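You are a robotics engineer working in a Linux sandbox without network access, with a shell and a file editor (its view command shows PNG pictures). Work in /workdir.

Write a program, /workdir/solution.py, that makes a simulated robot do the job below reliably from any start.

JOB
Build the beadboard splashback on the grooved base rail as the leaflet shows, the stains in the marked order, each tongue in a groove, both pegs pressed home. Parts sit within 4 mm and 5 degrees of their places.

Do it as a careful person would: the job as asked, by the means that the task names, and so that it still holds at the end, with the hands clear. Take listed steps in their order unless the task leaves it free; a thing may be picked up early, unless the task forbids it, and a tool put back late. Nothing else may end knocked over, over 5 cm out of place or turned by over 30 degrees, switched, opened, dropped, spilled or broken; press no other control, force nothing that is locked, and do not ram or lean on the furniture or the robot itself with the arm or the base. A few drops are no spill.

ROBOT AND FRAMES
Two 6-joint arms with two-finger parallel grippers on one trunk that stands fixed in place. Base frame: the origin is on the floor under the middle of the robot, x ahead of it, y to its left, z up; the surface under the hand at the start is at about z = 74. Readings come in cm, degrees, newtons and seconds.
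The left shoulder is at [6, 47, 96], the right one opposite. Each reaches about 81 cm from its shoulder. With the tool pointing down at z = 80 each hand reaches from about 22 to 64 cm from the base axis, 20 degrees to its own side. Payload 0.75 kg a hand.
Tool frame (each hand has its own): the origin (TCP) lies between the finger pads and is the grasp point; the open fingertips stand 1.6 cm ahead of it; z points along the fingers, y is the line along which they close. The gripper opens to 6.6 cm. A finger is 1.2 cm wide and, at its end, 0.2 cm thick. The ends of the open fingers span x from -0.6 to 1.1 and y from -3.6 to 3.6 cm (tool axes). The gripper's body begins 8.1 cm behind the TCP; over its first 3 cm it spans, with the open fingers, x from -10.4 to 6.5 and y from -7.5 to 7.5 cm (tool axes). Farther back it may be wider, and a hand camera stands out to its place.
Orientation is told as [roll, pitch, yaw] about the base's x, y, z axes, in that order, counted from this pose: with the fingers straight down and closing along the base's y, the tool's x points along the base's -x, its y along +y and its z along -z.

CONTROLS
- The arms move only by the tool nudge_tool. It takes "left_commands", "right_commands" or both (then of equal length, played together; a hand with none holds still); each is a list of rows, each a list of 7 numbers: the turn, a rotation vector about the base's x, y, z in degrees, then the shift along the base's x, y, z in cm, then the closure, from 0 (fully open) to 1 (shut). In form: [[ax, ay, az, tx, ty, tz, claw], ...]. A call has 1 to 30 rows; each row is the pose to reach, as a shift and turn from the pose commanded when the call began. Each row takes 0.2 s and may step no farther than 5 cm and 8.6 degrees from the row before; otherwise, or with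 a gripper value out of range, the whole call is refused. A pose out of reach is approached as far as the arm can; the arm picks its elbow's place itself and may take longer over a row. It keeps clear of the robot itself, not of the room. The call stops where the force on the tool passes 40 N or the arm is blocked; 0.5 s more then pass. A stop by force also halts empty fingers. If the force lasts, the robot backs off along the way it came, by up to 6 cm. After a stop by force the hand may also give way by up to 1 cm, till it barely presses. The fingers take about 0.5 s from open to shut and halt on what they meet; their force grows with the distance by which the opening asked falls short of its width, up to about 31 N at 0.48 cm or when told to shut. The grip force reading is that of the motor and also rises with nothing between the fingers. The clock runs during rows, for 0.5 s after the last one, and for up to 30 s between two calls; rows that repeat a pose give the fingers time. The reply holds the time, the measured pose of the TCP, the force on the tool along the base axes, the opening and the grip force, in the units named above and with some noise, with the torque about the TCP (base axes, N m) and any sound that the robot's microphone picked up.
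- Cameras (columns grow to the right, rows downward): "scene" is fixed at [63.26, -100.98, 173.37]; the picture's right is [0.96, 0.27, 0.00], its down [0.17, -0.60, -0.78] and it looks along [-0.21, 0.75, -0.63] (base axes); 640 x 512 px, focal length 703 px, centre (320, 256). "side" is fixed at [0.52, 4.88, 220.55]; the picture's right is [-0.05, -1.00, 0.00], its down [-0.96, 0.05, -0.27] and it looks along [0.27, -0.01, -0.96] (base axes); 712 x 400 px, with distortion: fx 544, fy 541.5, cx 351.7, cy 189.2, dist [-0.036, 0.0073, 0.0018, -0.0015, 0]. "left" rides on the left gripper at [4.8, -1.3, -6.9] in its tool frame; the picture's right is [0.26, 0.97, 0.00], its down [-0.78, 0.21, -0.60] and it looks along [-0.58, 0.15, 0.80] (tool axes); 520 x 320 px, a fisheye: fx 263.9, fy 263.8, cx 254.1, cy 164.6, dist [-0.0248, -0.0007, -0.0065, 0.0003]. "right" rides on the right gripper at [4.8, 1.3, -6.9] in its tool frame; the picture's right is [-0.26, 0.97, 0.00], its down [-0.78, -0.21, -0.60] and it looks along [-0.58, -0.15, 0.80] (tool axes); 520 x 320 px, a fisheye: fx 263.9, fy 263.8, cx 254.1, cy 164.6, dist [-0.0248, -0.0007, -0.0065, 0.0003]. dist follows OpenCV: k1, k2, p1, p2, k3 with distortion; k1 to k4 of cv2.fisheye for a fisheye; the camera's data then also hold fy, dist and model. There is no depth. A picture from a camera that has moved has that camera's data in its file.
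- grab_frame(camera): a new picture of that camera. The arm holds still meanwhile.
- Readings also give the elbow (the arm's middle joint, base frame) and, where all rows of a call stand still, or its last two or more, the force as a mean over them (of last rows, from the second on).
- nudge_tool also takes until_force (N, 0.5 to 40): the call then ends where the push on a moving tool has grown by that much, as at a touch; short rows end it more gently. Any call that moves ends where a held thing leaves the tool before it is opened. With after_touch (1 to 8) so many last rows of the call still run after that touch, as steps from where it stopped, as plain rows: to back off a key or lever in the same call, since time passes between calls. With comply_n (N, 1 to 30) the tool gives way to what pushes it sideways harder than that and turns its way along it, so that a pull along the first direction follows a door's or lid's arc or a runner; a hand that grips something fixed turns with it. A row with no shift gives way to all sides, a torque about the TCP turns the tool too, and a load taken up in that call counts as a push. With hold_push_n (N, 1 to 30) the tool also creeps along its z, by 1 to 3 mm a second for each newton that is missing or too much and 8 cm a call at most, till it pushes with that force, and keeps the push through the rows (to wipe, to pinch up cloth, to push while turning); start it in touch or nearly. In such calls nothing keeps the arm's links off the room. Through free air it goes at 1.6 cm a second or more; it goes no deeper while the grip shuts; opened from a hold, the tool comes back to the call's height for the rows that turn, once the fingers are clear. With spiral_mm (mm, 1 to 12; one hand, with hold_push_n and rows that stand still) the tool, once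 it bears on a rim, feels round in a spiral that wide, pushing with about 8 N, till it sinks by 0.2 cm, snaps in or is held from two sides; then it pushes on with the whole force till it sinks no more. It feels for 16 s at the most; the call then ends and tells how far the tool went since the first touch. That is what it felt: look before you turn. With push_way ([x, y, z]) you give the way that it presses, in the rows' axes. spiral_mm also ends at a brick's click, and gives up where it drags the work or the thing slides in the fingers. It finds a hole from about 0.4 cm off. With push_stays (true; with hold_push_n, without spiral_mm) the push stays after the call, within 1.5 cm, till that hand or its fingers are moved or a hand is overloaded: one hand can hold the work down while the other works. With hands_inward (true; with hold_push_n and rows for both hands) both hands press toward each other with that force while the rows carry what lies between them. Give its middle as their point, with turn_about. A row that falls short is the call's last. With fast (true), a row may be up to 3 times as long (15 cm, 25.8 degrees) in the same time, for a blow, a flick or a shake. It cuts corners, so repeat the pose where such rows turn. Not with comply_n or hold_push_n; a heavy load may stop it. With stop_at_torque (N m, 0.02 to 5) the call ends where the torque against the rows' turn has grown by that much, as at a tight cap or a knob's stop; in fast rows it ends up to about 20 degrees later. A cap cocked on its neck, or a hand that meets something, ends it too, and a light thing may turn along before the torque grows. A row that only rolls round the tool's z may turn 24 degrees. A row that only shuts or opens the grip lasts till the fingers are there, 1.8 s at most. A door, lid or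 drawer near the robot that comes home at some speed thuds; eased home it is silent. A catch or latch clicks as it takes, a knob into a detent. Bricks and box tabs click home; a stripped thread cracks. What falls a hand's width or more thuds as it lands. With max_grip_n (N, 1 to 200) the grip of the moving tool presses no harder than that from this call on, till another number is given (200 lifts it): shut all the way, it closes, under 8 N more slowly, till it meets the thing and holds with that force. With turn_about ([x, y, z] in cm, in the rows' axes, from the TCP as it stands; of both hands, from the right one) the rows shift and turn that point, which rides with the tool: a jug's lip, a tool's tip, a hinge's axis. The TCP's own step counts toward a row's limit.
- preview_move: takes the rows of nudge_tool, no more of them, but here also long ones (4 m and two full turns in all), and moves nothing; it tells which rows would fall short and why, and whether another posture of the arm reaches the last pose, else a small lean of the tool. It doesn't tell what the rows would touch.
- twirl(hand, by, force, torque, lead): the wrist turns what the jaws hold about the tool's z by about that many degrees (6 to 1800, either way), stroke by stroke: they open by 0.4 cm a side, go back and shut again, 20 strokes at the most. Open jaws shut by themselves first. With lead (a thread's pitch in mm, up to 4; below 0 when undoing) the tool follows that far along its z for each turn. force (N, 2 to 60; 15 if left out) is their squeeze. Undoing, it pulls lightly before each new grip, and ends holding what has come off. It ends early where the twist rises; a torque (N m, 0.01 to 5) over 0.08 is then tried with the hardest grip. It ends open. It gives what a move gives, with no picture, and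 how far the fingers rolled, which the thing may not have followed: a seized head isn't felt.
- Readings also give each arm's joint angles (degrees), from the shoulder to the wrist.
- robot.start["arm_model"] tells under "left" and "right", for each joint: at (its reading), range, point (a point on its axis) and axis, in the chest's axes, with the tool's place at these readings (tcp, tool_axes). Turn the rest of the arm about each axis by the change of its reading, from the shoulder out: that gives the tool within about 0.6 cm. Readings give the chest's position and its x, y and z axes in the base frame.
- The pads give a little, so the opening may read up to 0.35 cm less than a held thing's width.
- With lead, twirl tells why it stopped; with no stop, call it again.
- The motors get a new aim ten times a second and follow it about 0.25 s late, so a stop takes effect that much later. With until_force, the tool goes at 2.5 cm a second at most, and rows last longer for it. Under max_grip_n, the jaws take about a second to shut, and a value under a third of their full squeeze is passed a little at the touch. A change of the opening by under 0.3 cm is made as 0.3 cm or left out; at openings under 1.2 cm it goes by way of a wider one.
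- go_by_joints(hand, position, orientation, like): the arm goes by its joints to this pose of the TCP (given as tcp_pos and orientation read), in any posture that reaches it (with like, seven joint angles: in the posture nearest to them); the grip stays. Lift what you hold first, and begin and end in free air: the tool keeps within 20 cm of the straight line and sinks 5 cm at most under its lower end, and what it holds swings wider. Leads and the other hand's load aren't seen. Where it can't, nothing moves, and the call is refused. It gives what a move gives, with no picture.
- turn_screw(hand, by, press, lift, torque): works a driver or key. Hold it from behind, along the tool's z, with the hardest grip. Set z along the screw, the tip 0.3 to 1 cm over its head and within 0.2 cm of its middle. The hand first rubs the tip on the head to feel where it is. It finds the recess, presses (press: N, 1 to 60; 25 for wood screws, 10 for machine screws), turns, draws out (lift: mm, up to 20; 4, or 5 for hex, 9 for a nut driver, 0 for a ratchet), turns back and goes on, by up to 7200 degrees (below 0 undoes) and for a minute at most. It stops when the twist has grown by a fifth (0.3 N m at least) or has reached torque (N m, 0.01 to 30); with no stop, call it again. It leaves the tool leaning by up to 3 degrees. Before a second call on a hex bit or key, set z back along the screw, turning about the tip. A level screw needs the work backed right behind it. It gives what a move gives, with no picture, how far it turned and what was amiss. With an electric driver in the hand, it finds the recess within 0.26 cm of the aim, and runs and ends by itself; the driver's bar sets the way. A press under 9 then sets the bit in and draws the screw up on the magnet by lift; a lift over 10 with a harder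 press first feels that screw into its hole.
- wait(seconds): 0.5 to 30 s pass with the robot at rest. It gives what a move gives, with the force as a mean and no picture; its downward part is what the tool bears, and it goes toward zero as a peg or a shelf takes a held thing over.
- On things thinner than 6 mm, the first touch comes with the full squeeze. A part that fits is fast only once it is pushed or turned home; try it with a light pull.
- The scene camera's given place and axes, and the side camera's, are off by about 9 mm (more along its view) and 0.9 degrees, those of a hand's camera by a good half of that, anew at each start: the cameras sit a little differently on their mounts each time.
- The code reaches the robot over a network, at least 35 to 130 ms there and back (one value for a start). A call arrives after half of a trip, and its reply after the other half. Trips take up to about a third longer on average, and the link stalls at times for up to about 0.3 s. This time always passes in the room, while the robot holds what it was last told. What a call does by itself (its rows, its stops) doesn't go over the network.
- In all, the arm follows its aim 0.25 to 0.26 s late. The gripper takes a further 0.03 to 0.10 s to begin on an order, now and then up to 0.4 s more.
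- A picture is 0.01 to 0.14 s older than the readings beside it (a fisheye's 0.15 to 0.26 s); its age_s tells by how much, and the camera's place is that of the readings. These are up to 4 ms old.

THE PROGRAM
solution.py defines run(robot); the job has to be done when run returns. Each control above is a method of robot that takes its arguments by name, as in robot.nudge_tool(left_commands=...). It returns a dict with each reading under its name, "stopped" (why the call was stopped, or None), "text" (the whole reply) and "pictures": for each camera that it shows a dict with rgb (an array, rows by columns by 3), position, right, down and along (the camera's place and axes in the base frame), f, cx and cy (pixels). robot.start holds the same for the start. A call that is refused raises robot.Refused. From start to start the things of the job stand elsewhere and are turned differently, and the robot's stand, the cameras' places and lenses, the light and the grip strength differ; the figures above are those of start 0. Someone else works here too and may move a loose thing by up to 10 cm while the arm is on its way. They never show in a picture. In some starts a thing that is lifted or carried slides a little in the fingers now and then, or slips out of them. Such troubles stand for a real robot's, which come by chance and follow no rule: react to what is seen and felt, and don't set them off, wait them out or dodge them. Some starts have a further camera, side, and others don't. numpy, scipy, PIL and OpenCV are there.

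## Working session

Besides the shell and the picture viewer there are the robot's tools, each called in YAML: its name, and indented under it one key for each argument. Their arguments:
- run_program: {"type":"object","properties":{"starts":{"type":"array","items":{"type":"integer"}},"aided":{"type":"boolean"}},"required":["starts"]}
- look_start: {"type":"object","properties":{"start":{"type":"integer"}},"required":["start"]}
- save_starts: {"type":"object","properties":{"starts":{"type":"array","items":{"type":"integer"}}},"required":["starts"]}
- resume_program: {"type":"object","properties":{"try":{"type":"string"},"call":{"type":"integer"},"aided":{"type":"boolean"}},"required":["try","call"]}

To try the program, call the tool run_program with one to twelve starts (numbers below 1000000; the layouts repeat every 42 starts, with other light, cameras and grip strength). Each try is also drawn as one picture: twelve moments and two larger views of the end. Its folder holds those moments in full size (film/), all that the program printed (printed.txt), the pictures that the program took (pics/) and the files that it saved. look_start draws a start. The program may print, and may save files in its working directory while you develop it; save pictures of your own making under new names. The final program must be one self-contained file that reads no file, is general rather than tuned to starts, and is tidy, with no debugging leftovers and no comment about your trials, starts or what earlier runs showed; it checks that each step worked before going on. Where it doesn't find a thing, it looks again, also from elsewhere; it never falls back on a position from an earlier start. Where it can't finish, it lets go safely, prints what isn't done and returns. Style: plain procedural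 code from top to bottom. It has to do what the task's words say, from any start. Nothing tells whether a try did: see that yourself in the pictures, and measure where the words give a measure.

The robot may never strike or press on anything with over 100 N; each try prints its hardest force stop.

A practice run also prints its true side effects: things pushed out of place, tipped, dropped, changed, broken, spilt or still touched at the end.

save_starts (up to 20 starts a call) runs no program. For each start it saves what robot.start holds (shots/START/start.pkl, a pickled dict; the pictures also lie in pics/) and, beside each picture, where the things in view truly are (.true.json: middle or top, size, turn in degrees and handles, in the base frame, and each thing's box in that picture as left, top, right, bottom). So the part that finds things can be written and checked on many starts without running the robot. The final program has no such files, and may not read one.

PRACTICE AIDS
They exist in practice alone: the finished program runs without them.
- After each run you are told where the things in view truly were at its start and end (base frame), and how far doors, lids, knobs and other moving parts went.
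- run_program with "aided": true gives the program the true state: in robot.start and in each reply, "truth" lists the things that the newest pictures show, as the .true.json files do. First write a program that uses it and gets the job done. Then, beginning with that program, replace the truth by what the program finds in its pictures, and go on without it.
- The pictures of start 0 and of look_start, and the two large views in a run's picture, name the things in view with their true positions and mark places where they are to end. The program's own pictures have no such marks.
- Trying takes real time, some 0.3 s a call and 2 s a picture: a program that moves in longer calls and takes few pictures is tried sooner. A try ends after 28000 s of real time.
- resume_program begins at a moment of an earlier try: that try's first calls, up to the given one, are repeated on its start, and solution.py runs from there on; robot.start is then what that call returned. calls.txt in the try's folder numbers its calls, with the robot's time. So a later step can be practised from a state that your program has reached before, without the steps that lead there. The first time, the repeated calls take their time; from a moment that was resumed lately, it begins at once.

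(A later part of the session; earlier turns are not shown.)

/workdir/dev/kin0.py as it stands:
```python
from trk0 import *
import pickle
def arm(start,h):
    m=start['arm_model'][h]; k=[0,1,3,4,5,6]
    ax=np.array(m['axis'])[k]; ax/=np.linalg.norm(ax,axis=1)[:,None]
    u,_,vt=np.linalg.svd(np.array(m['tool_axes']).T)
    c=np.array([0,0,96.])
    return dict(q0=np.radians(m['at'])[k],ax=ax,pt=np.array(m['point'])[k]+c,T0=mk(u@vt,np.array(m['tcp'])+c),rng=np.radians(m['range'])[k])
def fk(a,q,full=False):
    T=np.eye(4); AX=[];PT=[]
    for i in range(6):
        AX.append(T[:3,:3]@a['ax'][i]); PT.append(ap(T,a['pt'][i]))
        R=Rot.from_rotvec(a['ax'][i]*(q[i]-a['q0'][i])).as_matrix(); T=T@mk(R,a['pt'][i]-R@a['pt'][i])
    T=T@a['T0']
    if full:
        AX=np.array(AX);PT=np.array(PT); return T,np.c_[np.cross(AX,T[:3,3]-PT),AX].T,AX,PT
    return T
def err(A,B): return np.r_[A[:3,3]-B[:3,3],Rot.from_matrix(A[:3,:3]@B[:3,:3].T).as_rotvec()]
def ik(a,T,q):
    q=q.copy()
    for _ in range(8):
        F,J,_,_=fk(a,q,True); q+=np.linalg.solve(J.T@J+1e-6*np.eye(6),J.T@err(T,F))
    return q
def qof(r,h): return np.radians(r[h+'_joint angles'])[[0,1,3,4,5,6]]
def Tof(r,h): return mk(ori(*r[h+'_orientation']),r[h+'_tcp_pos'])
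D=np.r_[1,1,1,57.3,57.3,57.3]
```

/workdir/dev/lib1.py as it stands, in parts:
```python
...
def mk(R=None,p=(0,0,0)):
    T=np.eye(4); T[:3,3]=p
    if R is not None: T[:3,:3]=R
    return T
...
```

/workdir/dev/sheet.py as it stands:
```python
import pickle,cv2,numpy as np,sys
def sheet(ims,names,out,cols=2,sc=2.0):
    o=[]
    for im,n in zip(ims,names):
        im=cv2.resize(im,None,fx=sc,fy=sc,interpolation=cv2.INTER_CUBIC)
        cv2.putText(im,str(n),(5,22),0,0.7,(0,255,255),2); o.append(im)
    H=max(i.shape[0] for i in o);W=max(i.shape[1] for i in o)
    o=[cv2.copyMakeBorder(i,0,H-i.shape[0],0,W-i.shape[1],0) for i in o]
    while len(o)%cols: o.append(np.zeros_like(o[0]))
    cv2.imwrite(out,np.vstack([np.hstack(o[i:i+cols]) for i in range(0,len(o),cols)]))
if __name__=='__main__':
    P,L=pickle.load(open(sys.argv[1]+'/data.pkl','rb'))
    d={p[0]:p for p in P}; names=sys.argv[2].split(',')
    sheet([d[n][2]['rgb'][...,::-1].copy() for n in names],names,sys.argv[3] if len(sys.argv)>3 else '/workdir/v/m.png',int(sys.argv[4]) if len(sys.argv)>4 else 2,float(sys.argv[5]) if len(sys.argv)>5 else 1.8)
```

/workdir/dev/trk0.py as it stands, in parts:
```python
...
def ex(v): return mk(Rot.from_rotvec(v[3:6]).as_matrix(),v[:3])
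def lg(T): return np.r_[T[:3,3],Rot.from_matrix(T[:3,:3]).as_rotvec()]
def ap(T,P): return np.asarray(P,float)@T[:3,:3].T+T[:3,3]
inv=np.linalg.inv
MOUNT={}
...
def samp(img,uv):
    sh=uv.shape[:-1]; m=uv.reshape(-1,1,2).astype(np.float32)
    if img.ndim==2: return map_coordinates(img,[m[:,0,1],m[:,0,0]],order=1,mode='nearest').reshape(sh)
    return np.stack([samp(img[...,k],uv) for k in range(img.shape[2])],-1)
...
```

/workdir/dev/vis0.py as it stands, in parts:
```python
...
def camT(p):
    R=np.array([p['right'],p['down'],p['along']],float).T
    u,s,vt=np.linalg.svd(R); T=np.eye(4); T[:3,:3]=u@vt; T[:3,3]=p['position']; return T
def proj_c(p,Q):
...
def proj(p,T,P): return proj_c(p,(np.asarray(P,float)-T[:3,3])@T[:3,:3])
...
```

```bash
cd /workdir/dev; python3 -c "import matplotlib; print(matplotlib.__version__)"; cat > t4.py <<'EOF'
from kin0 import *
np.set_printoptions(precision=2,suppress=True,linewidth=190)
P,L=pickle.load(open('/workdir/runs/006_start3/data.pkl','rb'))
for h,sl in (('right',slice(81,160)),):
  a=arm(L[0],h); pc=None; pq=None
  for r in L[sl]:
    qc=ik(a,r['cmd'][h],qof(r,h)); q=ik(a,Tof(r,h),qof(r,h)); F,J,_,_=fk(a,q,True)
    if pc is not None and r['tag'] not in('claw',): print(f"{r['tag']:7s} dc",((qc-pc)*57.3).round(1),'e',(qc-q)*57.3,'X',err(r['cmd'][h],Tof(r,h))[:3],'F',r[h+'_contact_force'])
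    pc=qc;pq=q
P,L=pickle.load(open('/workdir/runs/006_start1/data.pkl','rb'))
print([l for l in L[13]['text'].split('\n') if not l.startswith(('left_','right_','chest'))])
print([(p[0],p[3]['left_width'],p[3]['left_grip_force'],p[3]['right_width']) for p in P])
EOF
python3 t4.py | sed 's/  */ /g'
```

```text
wait dc [ 0. -0. 0. 0. -0. 0.] e [-0.15 0.35 -0.52 -0.07 0.1 -0.44] X [ 0.23 0.01 -0.02] F [-7.4, -6.0, -2.9]
big dc [ -7.2 -17.1 18.8 16.2 -18.3 -40.2] e [-0.11 -1.2 0.9 -0.39 -0.64 -0.48] X [-0.09 -0.35 0.43] F [7.4, 6.5, 1.7]
wait dc [ 0. 0. -0. 0. 0. 0.] e [-0.03 -1.11 0.65 -0.7 -0.47 -0.05] X [-0.05 -0.35 0.47] F [7.0, 4.9, 1.2]
big dc [ 1.3 58.1 -80.1 -12.9 61.9 -19.9] e [ 1.51 8.52 -11.06 -10.18 10.19 -12.04] X [ 1.45 1.12 -1.59] F [-2.7, -1.8, -1.0]
big dc [ 10.7 -55.4 69.6 -1.5 -50.3 97. ] e [ -5.58 2.96 -1.58 10.62 -0.64 -10.2 ] X [ 1.34 0.44 -1.56] F [6.2, 7.3, 3.4]
big dc [ -7.9 22.3 -18.8 0.2 7.5 -91.7] e [ 0.76 11.13 -15.12 -3.96 11.4 -2.25] X [ 2.03 0.75 -1.96] F [-8.2, -5.9, -2.9]
wait dc [ 0. 0. 0. 0. -0. 0.] e [ 0.81 10.9 -14.58 -3.86 11. -2.17] X [ 1.92 0.76 -2.04] F [-8.6, -5.1, -3.1]
big dc [ 2. -7.9 6.3 9.8 20.8 112.8] e [-4.92 1.95 1.19 9.11 -4.27 -4.69] X [ 1.53 0.62 -1.99] F [-3.3, -2.2, -2.4]
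big dc [-10.4 27.3 -56.5 3.4 30.3 -10. ] e [ -8.43 19.73 -33.86 12.37 15.31 -5.29] X [ 5.85 -0.72 -0.32] F [-10.9, -6.9, -5.2]
big dc [ 11.4 -42.6 68. -23.6 -49.1 -17.9] e [-11.73 7.65 -11.54 11.11 2.49 -18.57] X [ 5.53 -0.69 -0.08] F [5.4, 5.9, 3.3]
wait dc [-0. 0. -0. -0. 0. 0.] e [-11.8 7.86 -11.89 11.32 2.71 -18.67] X [ 5.55 -0.62 -0.05] F [4.4, 6.1, 2.5]
big dc [ -9.7 19.6 -7.3 2.2 -0.2 -46.4] e [ -6.82 16.05 -24.25 4.38 15.96 -14.78] X [ 6.18 -0.46 -0.43] F [-4.3, -3.5, -0.4]
big dc [ 2.5 10.4 -21.8 7.1 17.9 -6.4] e [ -5.38 19.53 -31.16 2.36 20.86 -12.17] X [ 5.82 -0.1 -0.27] F [-6.5, -5.6, -1.6]
big dc [ -9.3 -10.5 11.2 13.6 -12.3 50.6] e [ -8.54 12.6 -19.22 10.36 9.98 -13.29] X [ 5.77 -0.76 0.27] F [8.6, 6.3, 2.7]
wait dc [ 0. 0. -0. -0. 0. 0.] e [ -8.49 12.66 -19.31 10.26 10. -13.34] X [ 5.79 -0.74 0.27] F [8.3, 5.3, 1.8]
big dc [ 11. -0.9 9.4 -14.5 -10.1 -123.6] e [ -0.4 12.86 -19.44 -9.37 11.41 -5.8 ] X [ 5.61 -0.21 -0.64] F [-0.6, -0.6, 1.4]
small0 dc [-0.1 0.2 -0.3 -0. 0.1 -0.1] e [ -0.51 12.9 -19.69 -9.38 11.45 -5.7 ] X [ 5.73 -0.24 -0.56] F [-1.9, -1.6, 1.6]
small0 dc [-0.1 0.2 -0.3 -0. 0.1 -0.1] e [ -0.57 12.77 -19.97 -9.36 11.43 -5.73] X [ 5.84 -0.22 -0.32] F [-5.7, -4.8, -1.5]
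small0 dc [-0.1 0.2 -0.3 -0. 0.1 -0.1] e [ -0.63 12.83 -20.24 -9.37 11.49 -5.69] X [ 5.94 -0.22 -0.24] F [-5.5, -5.2, -2.3]
small0 dc [-0.1 0.2 -0.3 -0. 0.1 -0.1] e [ -0.67 12.89 -20.32 -9.44 11.42 -5.63] X [ 6.01 -0.25 -0.26] F [-7.4, -5.0, -2.1]
small0 dc [-0.1 0.2 -0.3 -0. 0.1 -0.1] e [ -0.76 12.91 -20.33 -9.44 11.39 -5.65] X [ 6.05 -0.32 -0.29] F [-7.4, -4.4, -2.1]
small0 dc [-0.1 0.2 -0.3 -0. 0.1 -0.1] e [ -0.83 12.93 -20.56 -9.44 11.6 -5.7 ] X [ 6.09 -0.36 -0.21] F [-6.9, -4.1, -1.5]
small0 dc [ 0.1 -0.2 0.3 0. -0.1 0.1] e [ -0.75 12.73 -20.2 -9.44 11.44 -5.63] X [ 5.98 -0.36 -0.22] F [-3.6, -1.5, -1.0]
small0 dc [ 0.1 -0.2 0.3 0. -0.1 0.1] e [ -0.72 12.58 -19.95 -9.38 11.56 -5.6 ] X [ 5.84 -0.39 -0.22] F [-0.2, -0.4, 0.9]
small0 dc [ 0.1 -0.2 0.3 0. -0.1 0.1] e [ -0.64 12.33 -19.53 -9.38 11.39 -5.52] X [ 5.71 -0.4 -0.23] F [3.2, 1.8, 2.3]
small0 dc [ 0.1 -0.2 0.3 0. -0.1 0.1] e [ -0.57 12.14 -19.23 -9.38 11.28 -5.45] X [ 5.61 -0.4 -0.22] F [3.9, 2.0, 1.2]
small0 dc [ 0.1 -0.2 0.3 0. -0.1 0.1] e [ -0.52 11.93 -19.22 -9.38 11.2 -5.36] X [ 5.61 -0.34 -0.04] F [6.6, 4.1, 1.8]
small0 dc [ 0.1 -0.2 0.3 0. -0.1 0.1] e [ -0.45 11.84 -19.25 -9.38 11.33 -5.36] X [ 5.56 -0.3 0.06] F [6.1, 5.6, 1.3]
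small0 dc [ 0.1 -0.2 0.3 0. -0.1 0.1] e [ -0.37 11.6 -19.04 -9.44 11.13 -5.24] X [ 5.52 -0.27 0.15] F [7.2, 4.7, 1.0]
small0 dc [ 0.1 -0.2 0.3 0. -0.1 0.1] e [ -0.42 11.42 -18.78 -9.44 11.06 -5.19] X [ 5.49 -0.34 0.17] F [8.0, 4.7, 1.5]
small0 dc [ 0.1 -0.2 0.3 0. -0.1 0.1] e [ -0.38 11.3 -18.72 -9.44 10.98 -5.13] X [ 5.48 -0.3 0.25] F [8.7, 5.6, 0.7]
small0 dc [ 0.1 -0.2 0.3 0. -0.1 0.1] e [ -0.38 11.34 -18.71 -9.44 10.94 -5.11] X [ 5.5 -0.27 0.23] F [9.3, 5.6, 0.4]
small1 dc [ 0.1 0.1 -0.2 0. 0.1 0.1] e [ -0.5 11.45 -18.99 -9.36 11.22 -5.23] X [ 5.56 -0.3 0.28] F [8.0, 5.6, 0.5]
small1 dc [ 0.1 0.1 -0.2 0. 0.1 0.1] e [ -0.48 11.62 -19.26 -9.43 11.26 -5.19] X [ 5.64 -0.24 0.28] F [3.3, 0.5, -2.3]
small1 dc [ 0.1 0.1 -0.2 0. 0.1 0.1] e [ -0.43 11.78 -19.49 -9.42 11.33 -5.15] X [ 5.67 -0.16 0.26] F [1.5, 0.0, -3.2]
small1 dc [ 0.1 0.1 -0.2 0. 0.1 0.1] e [ -0.44 11.94 -19.7 -9.41 11.41 -5.16] X [ 5.72 -0.12 0.24] F [-1.3, -1.7, -2.1]
small1 dc [ 0.1 0.1 -0.2 0. 0.1 0.1] e [ -0.56 12.08 -19.9 -9.4 11.5 -5.29] X [ 5.82 -0.15 0.22] F [-1.4, -2.2, -2.0]
small1 dc [ 0.1 0.1 -0.2 0. 0.1 0.1] e [ -0.51 12.21 -20. -9.47 11.55 -5.23] X [ 5.82 -0.12 0.16] F [-3.8, -4.3, -2.2]
small1 dc [-0.1 -0.1 0.2 -0. -0.1 -0.1] e [ -0.61 12.04 -19.72 -9.47 11.43 -5.34] X [ 5.81 -0.23 0.15] F [-1.2, -1.3, -2.2]
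small1 dc [-0.1 -0.1 0.2 -0. -0.1 -0.1] e [ -0.74 11.92 -19.49 -9.4 11.4 -5.49] X [ 5.8 -0.35 0.14] F [3.1, 1.9, 0.3]
small1 dc [-0.1 -0.1 0.2 -0. -0.1 -0.1] e [ -0.84 11.78 -19.26 -9.4 11.31 -5.59] X [ 5.8 -0.45 0.14] F [4.3, 3.3, 0.9]
small1 dc [-0.1 -0.1 0.2 -0. -0.1 -0.1] e [ -0.93 11.65 -19.04 -9.4 11.23 -5.68] X [ 5.8 -0.55 0.14] F [5.6, 4.5, 1.0]
small1 dc [-0.1 -0.1 0.2 -0. -0.1 -0.1] e [ -1.02 11.53 -18.9 -9.4 11.2 -5.76] X [ 5.81 -0.64 0.17] F [6.6, 6.0, 1.0]
small1 dc [-0.1 -0.1 0.2 -0. -0.1 -0.1] e [ -1.1 11.46 -19.05 -9.41 11.25 -5.7 ] X [ 5.9 -0.66 0.31] F [7.0, 6.9, 0.4]
small1 dc [-0.1 -0.1 0.2 -0. -0.1 -0.1] e [ -1.19 11.36 -18.84 -9.41 11.14 -5.79] X [ 5.91 -0.75 0.29] F [7.4, 6.7, 0.6]
small1 dc [-0.1 -0.1 0.2 -0. -0.1 -0.1] e [ -1.15 11.29 -18.69 -9.36 11.1 -5.66] X [ 5.84 -0.74 0.28] F [7.6, 7.2, 0.5]
small1 dc [-0.1 -0.1 0.2 -0. -0.1 -0.1] e [ -1.21 11.31 -18.86 -9.36 11.11 -5.69] X [ 5.94 -0.73 0.37] F [7.8, 6.8, 1.2]
small1 dc [-0.1 -0.1 0.2 -0. -0.1 -0.1] e [ -1.19 11.16 -18.6 -9.37 10.98 -5.68] X [ 5.88 -0.77 0.36] F [7.3, 6.8, 1.8]
small2 dc [-0. -0. -0.2 0. 0.2 -0. ] e [ -1.09 11.2 -18.79 -9.36 11.13 -5.69] X [ 5.85 -0.7 0.43] F [6.4, 5.6, -0.1]
small2 dc [-0. -0. -0.2 0. 0.2 -0. ] e [ -1.09 11.43 -19.07 -9.44 11.23 -5.58] X [ 5.93 -0.67 0.4 ] F [6.5, 5.3, 0.4]
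small2 dc [-0. -0. -0.2 0. 0.2 -0. ] e [ -1.08 11.39 -19.19 -9.42 11.11 -5.59] X [ 5.99 -0.61 0.5 ] F [4.9, 3.6, -1.8]
small2 dc [-0. -0. -0.2 0. 0.2 -0. ] e [ -1.08 11.31 -19.27 -9.41 10.98 -5.61] X [ 6.04 -0.57 0.61] F [2.6, 1.5, -2.8]
small2 dc [-0. -0. -0.2 0. 0.2 -0. ] e [ -1.1 11.37 -19.42 -9.39 10.94 -5.66] X [ 6.11 -0.54 0.65] F [0.9, 2.1, -3.5]
small2 dc [-0. -0. -0.2 0. 0.2 -0. ] e [ -1.08 11.36 -19.56 -9.39 11.09 -5.65] X [ 6.1 -0.53 0.73] F [1.1, 1.9, -4.0]
small2 dc [ 0. 0. 0.2 -0. -0.2 0. ] e [ -1.04 11.41 -19.41 -9.47 10.95 -5.58] X [ 6.09 -0.53 0.61] F [1.3, 1.8, -2.1]
small2 dc [ 0. 0. 0.2 -0. -0.2 0. ] e [ -1.05 11.4 -19.17 -9.4 10.79 -5.62] X [ 6.05 -0.54 0.49] F [1.9, 2.1, -2.1]
small2 dc [ 0. 0. 0.2 -0. -0.2 0. ] e [ -1.05 11.44 -19.02 -9.42 10.88 -5.6 ] X [ 5.98 -0.59 0.37] F [5.7, 5.2, -0.3]
small2 dc [ 0. 0. 0.2 -0. -0.2 0. ] e [ -1.01 11.55 -18.94 -9.44 10.97 -5.54] X [ 5.92 -0.6 0.24] F [5.1, 4.2, -0.2]
small2 dc [ 0. 0. 0.2 -0. -0.2 0. ] e [ -1.01 11.58 -18.79 -9.43 10.81 -5.64] X [ 5.92 -0.6 0.14] F [5.3, 4.9, 0.4]
small2 dc [ 0. 0. 0.2 -0. -0.2 0. ] e [ -1.02 11.57 -18.77 -9.45 10.94 -5.61] X [ 5.89 -0.63 0.13] F [6.3, 5.6, 1.3]
small2 dc [ 0. 0. 0.2 -0. -0.2 0. ] e [ -1.01 11.65 -18.78 -9.46 11.01 -5.57] X [ 5.88 -0.63 0.07] F [6.4, 4.1, 1.4]
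small2 dc [ 0. 0. 0.2 -0. -0.2 0. ] e [ -1. 11.65 -18.61 -9.46 10.84 -5.56] X [ 5.87 -0.63 -0.02] F [5.3, 5.4, 1.5]
small2 dc [ 0. 0. 0.2 -0. -0.2 0. ] e [ -1.03 11.68 -18.62 -9.4 10.89 -5.59] X [ 5.87 -0.63 -0.04] F [4.3, 4.6, 2.1]
small2 dc [ 0. 0. 0.2 -0. -0.2 0. ] e [ -0.99 11.73 -18.65 -9.49 10.93 -5.49] X [ 5.87 -0.62 -0.07] F [3.4, 4.0, 1.4]
big dc [ 0.2 -6.3 11.4 13.4 -7.3 47.7] e [ -4.74 13.46 -20.55 -1.73 16.95 -9. ] X [ 5.63 -0.31 0.07] F [7.8, 4.7, 1.2]
dither dc [-0. 0. -0. 0. 0. 0.] e [ -5.11 14.03 -21. -1.71 17.4 -9.24] X [ 5.87 -0.43 -0.13] F [1.9, 2.0, -0.8]
big dc [ 1.6 -17.1 23.1 -9.1 -13.9 17.7] e [ -8.21 12.47 -15.41 4.73 12.38 -16.76] X [ 5.62 -0.39 -0.33] F [5.4, 4.8, 0.7]
dither dc [-0. 0. -0. 0. -0. -0.] e [ -9. 12.98 -15.81 5.67 12.24 -18.14] X [ 5.97 -0.37 -0.39] F [0.3, 0.1, 0.2]
big dc [ -1. 25.9 -52.2 -20.9 45.1 30.2] e [ -8.65 15.83 -25.17 5.33 12.92 -15.49] X [ 6.2 -0.68 -0.23] F [-5.0, -4.9, -3.3]
dither dc [-0. -0. 0. -0. -0. -0.] e [ -8.2 15.25 -24.67 5.85 13.16 -15.77] X [ 5.65 -0.53 -0.12] F [0.3, 0.4, -1.9]
big dc [ 8.2 -11.9 19.6 8.7 -25.3 -39.4] e [ -5.98 12.82 -19.6 1.83 14.76 -14.05] X [ 5.45 -0.51 0.23] F [5.9, 6.6, 3.4]
dither dc [ 0. 0. -0. -0. 0. 0.] e [ -6.22 13.27 -20.16 1.94 14.88 -13.77] X [ 5.71 -0.44 0.22] F [2.8, 2.1, -0.8]
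big dc [ -9.5 -29.8 37.7 7.9 1.1 33.3] e [-14.87 12.46 -10.09 7.68 4.55 -21.35] X [ 5.76 -0.76 -0.74] F [2.1, 3.5, 1.5]
['t: 29.6', "left joints allow a turn about the tool's z of: [210.0, -130.0]"]
[('left0.3', 4.58, 0.1, 6.61), ('left0.6', 2.59, 0.0, 6.61), ('left0.82', 1.19, 0.1, 6.61), ('left1.0', 0.0, 21.4, 6.61), ('left0', 6.61, 0.0, 6.61), ('leftscene', 6.61, 0.0, 6.61), ('right0.3', 6.61, 0.1, 4.58), ('right0.6', 6.61, 0.1, 2.59), ('right0.82', 6.61, 0.0, 1.19), ('right1.0', 6.61, 0.1, 0.0), ('right0', 6.61, 0.1, 6.61), ('rightscene', 6.61, 0.0, 6.61)]Traceback (most recent call last):
  File "<string>", line 1, in <module>
    import matplotlib; print(matplotlib.__version__)
    ^^^^^^^^^^^^^^^^^
ModuleNotFoundError: No module named 'matplotlib'
```

```bash
cd /workdir; python3 dev/sheet.py runs/006_start1 left0,left0.3,left0.6,left0.82,left1.0,right0.82 v/a.png 2 1.8; python3 - <<'EOF'
import pickle,cv2,numpy as np,sys
sys.path.insert(0,'dev')
from kin0 import *
from sheet import sheet
ims=[];ns=[]
for s,h in((7,'right'),(4,'right'),(14,'right'),(28,'right'),(2,'right'),(22,'left'),(31,'right'),(26,'right')):
    d=pickle.load(open(f'shots/{s}/start.pkl','rb')); p=d['pictures']['scene']; T=Tof(d,h)
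    c=proj(p,camT(p),ap(T,[0,0,-9])); im=cv2.getRectSubPix(p['rgb'][...,::-1].copy(),(240,260),tuple(map(float,c)))
    im=(255*(im/255.)**0.6).astype(np.uint8); ims.append(im); ns.append(s)
sheet(ims,ns,'v/b.png',4,2)
EOF
```

```text
(no output)
```

View /workdir/v/a.png

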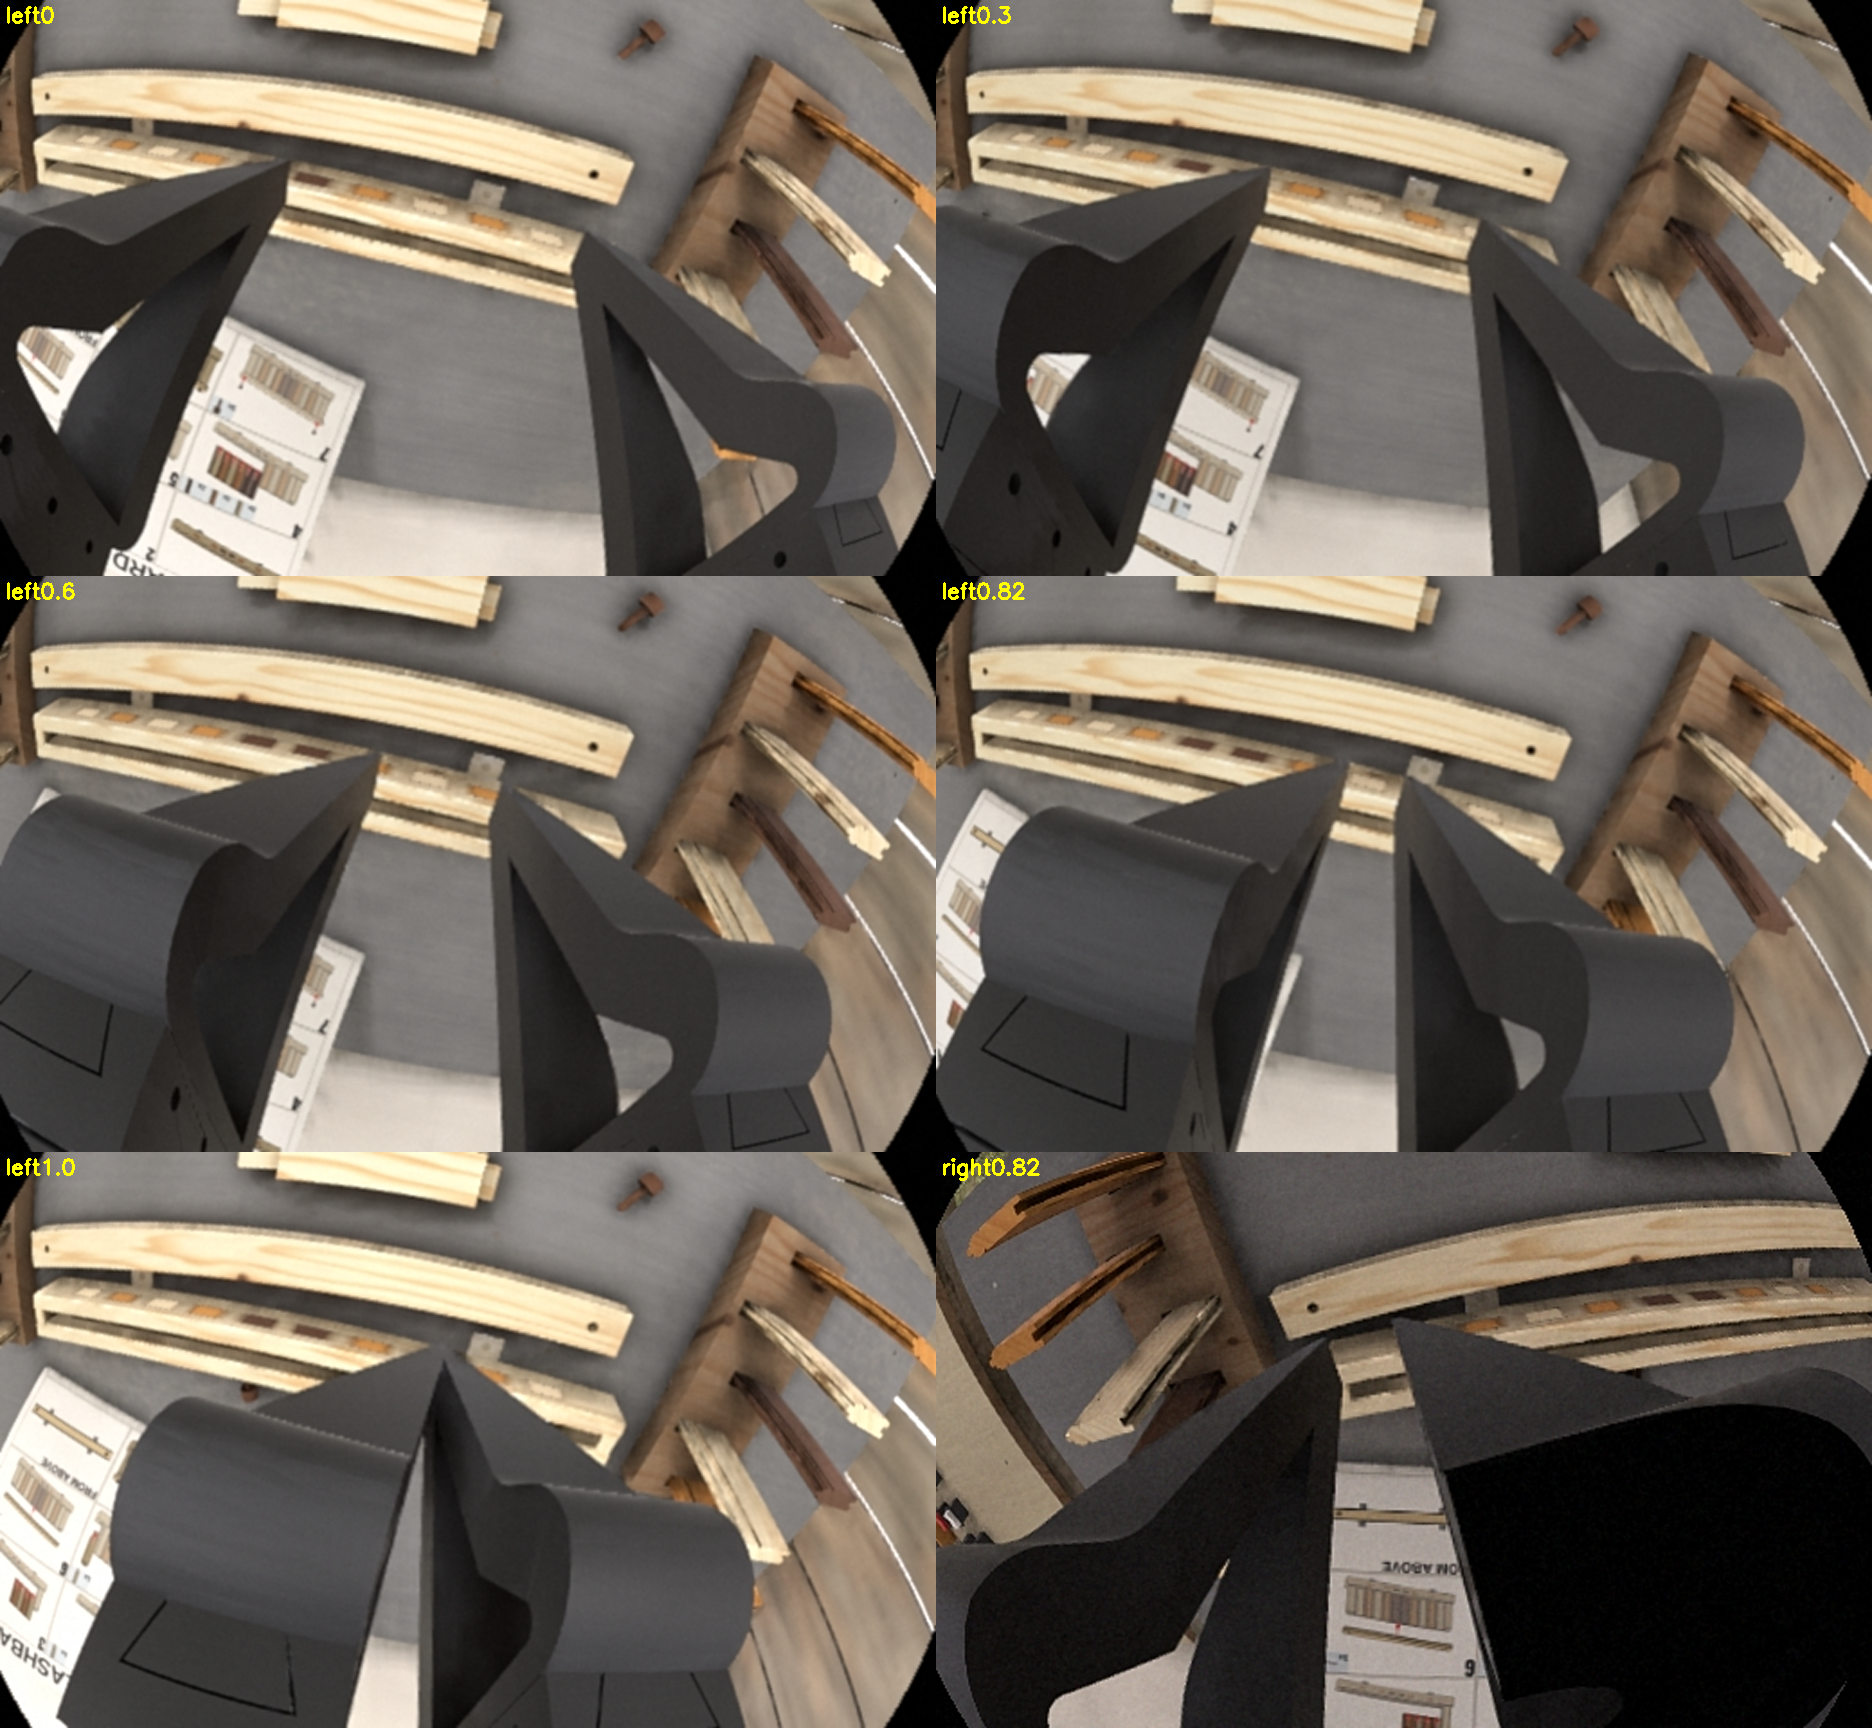

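View /workdir/v/b.png

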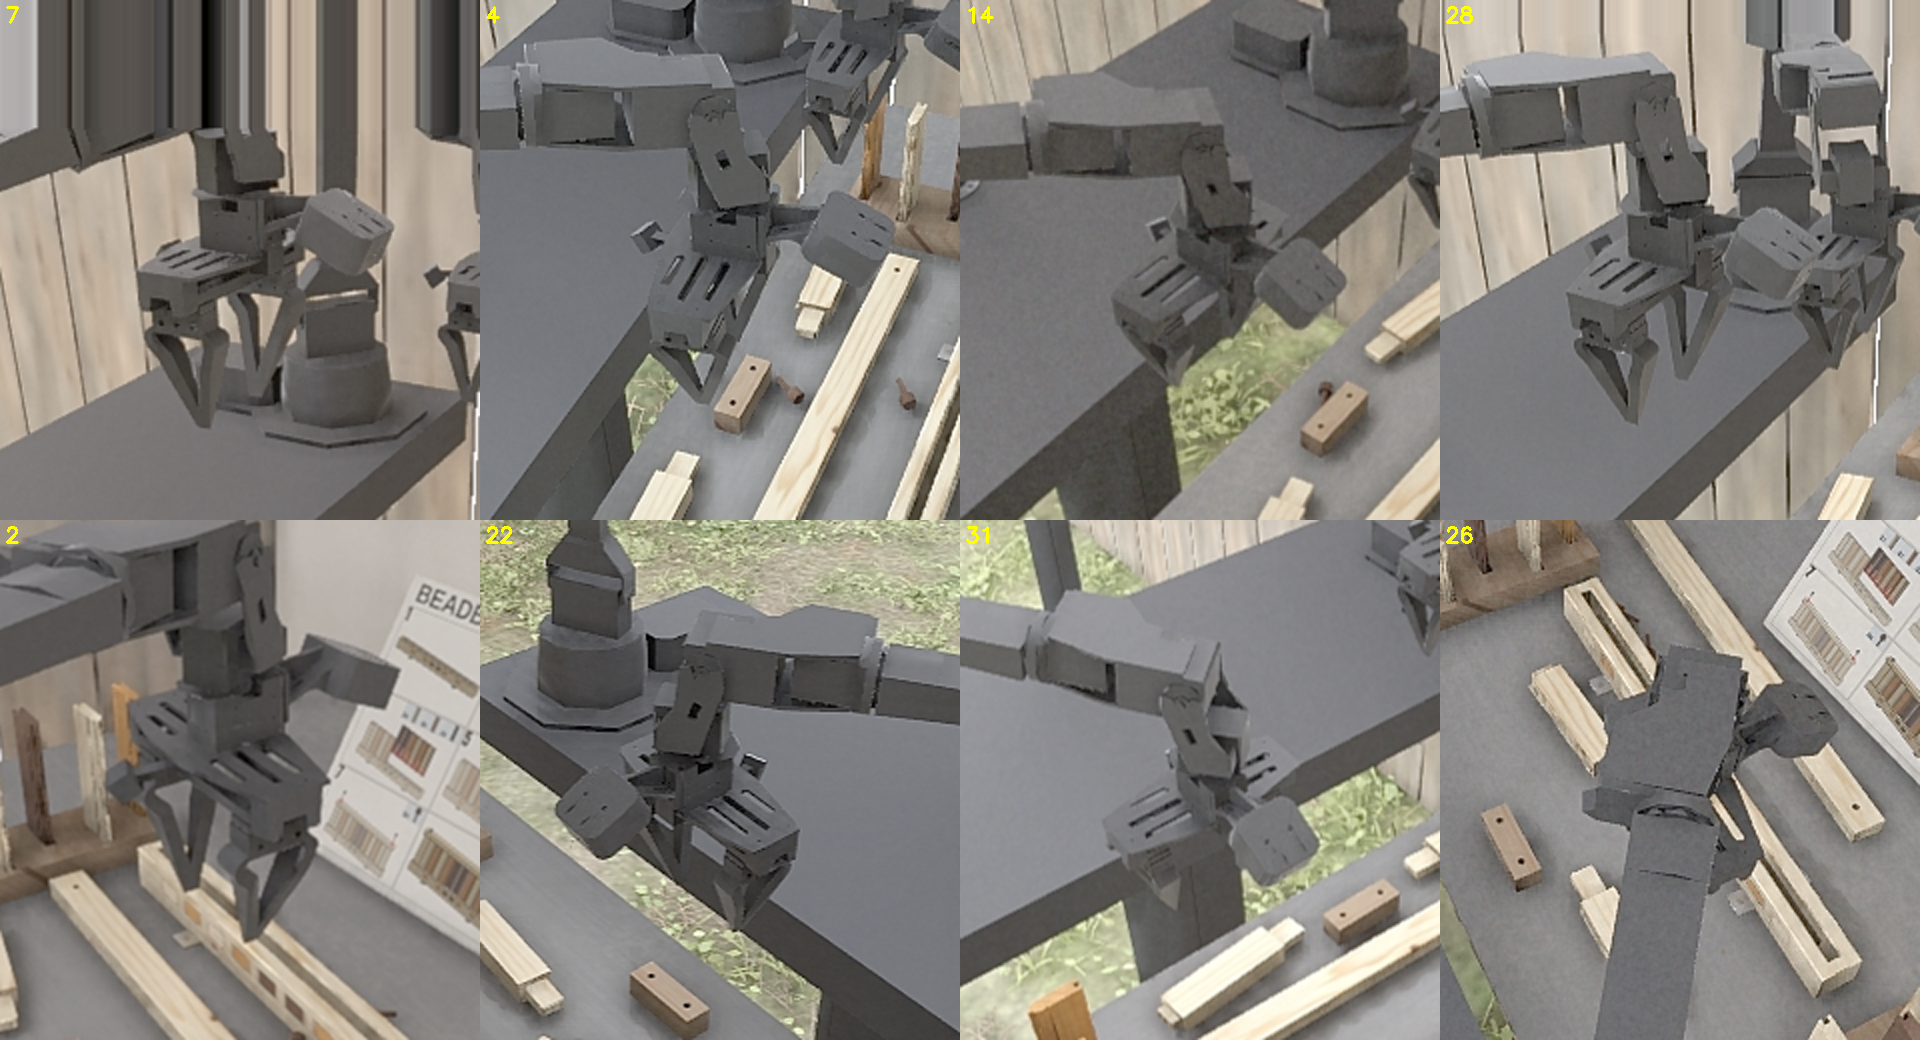

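```bash
cd /workdir/dev; cat > fing.py <<'EOF'
from kin0 import *
from sheet import sheet
np.set_printoptions(precision=3,suppress=True,linewidth=190)
G=[]  # groups: (name,h,Mnom,[(pic,width)])
for s in range(46):
    d=pickle.load(open(f'/workdir/shots/{s}/start.pkl','rb'))
    for h in('left','right'):
        p=d['pictures'][h]; M=inv(arm(d,h)['T0'])@camT(p); G.append([f'{s}{h[0]}',h,M,[(p,6.6)]])
print('nominal mount spread',np.array([lg(inv(MOUNT[g[1]])@g[2])*D for g in G]).std(0), 'f',np.ptp([g[3][0][0]['f'] for g in G]),np.ptp([g[3][0][0]['cx'] for g in G]),np.ptp([g[3][0][0]['cy'] for g in G]), set(g[3][0][0]['rgb'].shape for g in G))
for s in(1,2,3):
    P,L=pickle.load(open(f'/workdir/runs/006_start{s}/data.pkl','rb'))
    for n,c,p,r,_ in P:
        if c!='scene' and r[c+'_width']>4: G[2*s+(c=='right')][3].append((p,r[c+'_width']))
        elif c!='scene' and r[c+'_width']>2: G[2*s+(c=='right')][3].append((p,r[c+'_width']))
# points: A outer tip(+x), B outer base(+x), C inner tip +x, Dd inner tip -x, Ee inner base -x ; y measured outward from the pad
X0=np.array([[[.6,.2,1.6],[1.9,1.4,-2.5],[.6,0,1.6],[-.6,0,1.6],[-1.9,0.1,-2.5]]]*2,float)
LN=[(0,1),(2,3),(3,4)]
def pts(X,w):
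    o=[];ins=[]
    for f,s in enumerate((-1,1)):
        Y=X[f].copy(); Y[:,1]=s*(w/2+Y[:,1]); c=Y[[0,1,3,4]].mean(0)
        for (a,b),fr in zip(LN,(np.linspace(.06,.85,24),np.linspace(.25,.75,5),np.linspace(.06,.95,24))):
            o.append(np.c_[Y[a]+fr[:,None]*(Y[b]-Y[a]),np.tile(Y[b]-Y[a],(len(fr),1)),np.tile(c,(len(fr),1))])
    return np.concatenate(o)
def pn(p,M,Q):
    uv=proj(p,M,Q[:,:3]); t=proj(p,M,Q[:,:3]+.01*Q[:,3:6])-uv; n=np.c_[-t[:,1],t[:,0]]; n/=np.linalg.norm(n,axis=1)[:,None]
    n*=np.sign(((uv-proj(p,M,Q[:,6:]))*n).sum(1))[:,None]; return uv,n
for g in G:
    for p,w in g[3]: p['L']=np.log(cv2.GaussianBlur(p['rgb'].astype(np.float32).mean(2),(0,0),.7)+25); p['Lin']=cv2.GaussianBlur(p['rgb'].astype(np.float32).mean(2),(0,0),.6)
def coarsef(g,X):
    p,w=g[3][0]; Q=pts(X,w); uv,n=pn(p,g[2],Q); Lb=cv2.GaussianBlur(p['L'],(0,0),1.2)
    a=np.arange(-1.2,1.21,.1); d=np.stack(np.meshgrid(a,a,a[::2]),-1).reshape(-1,3)
    Qc=(Q[:,:3]-g[2][:3,3])@g[2][:3,:3]; u=proj_c(p,Qc[None]-d[:,None])
    sc=np.clip(samp(Lb,u+2.5*n)-samp(Lb,u-2.5*n),-.3,.3).sum(1)-(d**2).sum(1)
    return g[2]@mk(None,d[sc.argmax()])
if __name__=='__main__':
  X=X0.copy()
  for outer in range(2):
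    Ms=[coarsef(g,X) for g in G]
    for rng in(8,6,4,3,2,2):
        obs=[]
        for g,M in zip(G,Ms):
            o=[]
            for p,w in g[3]:
                uv,n=pn(p,M,pts(X,w)); s=np.arange(-rng-1,rng+1.01,.5); u=uv[:,None]+s[None,:,None]*n[:,None]
                f=samp(p['L'],u); m=f[:,2:]-f[:,:-2]; j=m[:,1:-1].argmax(1)+1; i=np.arange(len(j)); mg=m[i,j]
                f=samp(p['Lin'],u); m=f[:,2:]-f[:,:-2]; a,b,c=m[i,j-1],m[i,j],m[i,j+1]
                off=s[1:-1][j]+np.clip(.25*(a-c)/np.minimum(a-2*b+c,-1e-6),-1,1); o.append((uv+off[:,None]*n,n,np.clip(mg/.12,0,1)**2*(uv[:,1]<315)))
            obs.append(o)
        for gi in range(3):
            N=30+6*len(G); H=np.zeros((N,N)); b=np.zeros(N); ar=[]
            for i,(g,M,o) in enumerate(zip(G,Ms,obs)):
                ix=np.r_[np.arange(30),30+6*i+np.arange(6)]; rr=[]
                for (p,w),(tg,n,wt) in zip(g[3],o):
                    F=lambda X,M:((proj(p,M,pts(X,w)[:,:3])-tg)*n).sum(1); r=F(X,M)
                    J=np.stack([(F(X+1e-4*e.reshape(2,5,3),M)-r)/1e-4 for e in np.eye(30)]+[(F(X,M@ex(1e-4*e))-r)/1e-4 for e in np.eye(6)],1)
                    W=wt/(1+(r/(.3*rng))**2)**2/.6**2; H[np.ix_(ix,ix)]+=J.T@(J*W[:,None]); b[ix]+=J.T@(W*r); rr.append(abs(r)[wt>.5])
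                ar.append(np.median(np.concatenate(rr))); sg=np.r_[.3,.3,.3,.006,.006,.006]; H[ix[30:],ix[30:]]+=1/sg**2; b[ix[30:]]+=lg(inv(g[2])@M)/sg**2
            sx=np.full((2,5,3),.5); sx[:,:,2]=.003; sx=sx.ravel(); H[np.arange(30),np.arange(30)]+=1/sx**2; b[:30]+=(X-X0).ravel()/sx**2
            d=-np.linalg.solve(H,b); X=X+d[:30].reshape(2,5,3); Ms=[M@ex(d[30+6*i:36+6*i]) for i,M in enumerate(Ms)]
    print(np.median(ar),np.sort(ar)[-8:]); print(X)
  e=np.array([lg(inv(g[2])@M)*D for g,M in zip(G,Ms)]); print(e.mean(0),e.std(0),abs(e).max(0)); print(e[:2]); print(e[42*2:42*2+2])
  C=inv(H); print(np.sqrt(np.diag(C))[30:36]*D, np.sqrt(np.diag(C))[42:48]*D)
  pickle.dump((X,Ms),open('fing.pkl','wb'))
  ims=[];sel=list(np.argsort(ar)[-4:])+[0,1,2,3]
  for i in sel:
      p,w=G[i][3][-1]; im=p['rgb'][...,::-1].copy()
      for u in proj(p,Ms[i],pts(X,w)[:,:3]): cv2.circle(im,tuple(int(x) for x in u*16),12,(0,255,0),-1,cv2.LINE_AA,4)
      ims.append(im)
  sheet(ims,[G[i][0] for i in sel],'/workdir/v/m.png',4,1)
EOF
time python3 fing.py
```

```text
nominal mount spread [0.089 0.087 0.061 0.052 0.07  0.172] f 0.0 0.0 0.0 {(320, 520, 3)}
0.17531380551024023 [0.376 0.393 0.405 0.442 0.474 0.518 0.817 0.83 ]
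[[[ 0.83   0.205  1.6  ]
  [ 1.67   1.938 -2.5  ]
  [ 0.659 -0.065  1.601]
  [-0.147 -0.051  1.602]
  [-1.639  0.368 -2.5  ]]

 [[ 0.835  0.283  1.6  ]
  [ 1.686  1.989 -2.5  ]
  [ 0.647  0.016  1.6  ]
  [-0.143  0.024  1.601]
  [-1.63   0.444 -2.5  ]]]
0.15708120754298582 [0.228 0.229 0.239 0.24  0.249 0.265 0.276 0.392]
[[[ 0.875  0.194  1.6  ]
  [ 1.701  1.948 -2.5  ]
  [ 0.598 -0.025  1.6  ]
  [-0.105 -0.028  1.6  ]
  [-1.58   0.38  -2.5  ]]

 [[ 0.866  0.282  1.6  ]
  [ 1.71   1.981 -2.5  ]
  [ 0.609  0.028  1.6  ]
  [-0.109  0.028  1.6  ]
  [-1.578  0.434 -2.5  ]]]
[-0.008  0.03  -0.058 -0.016 -0.001  0.013] [0.315 0.327 0.574 0.221 0.189 0.281] [1.014 0.943 1.6   0.618 0.438 0.749]
[[ 0.099 -0.441 -0.537  0.231  0.136  0.34 ]
 [ 0.483  0.052 -0.658 -0.113  0.173 -0.749]]
[[ 0.346 -0.171 -0.183 -0.167  0.374 -0.197]
 [ 0.336  0.602 -1.6   -0.074 -0.199  0.029]]
[0.053 0.038 0.025 0.191 0.237 0.071] [0.036 0.03  0.022 0.112 0.112 0.054]
real	0m48.020s
user	0m45.530s
sys	0m2.660s
```

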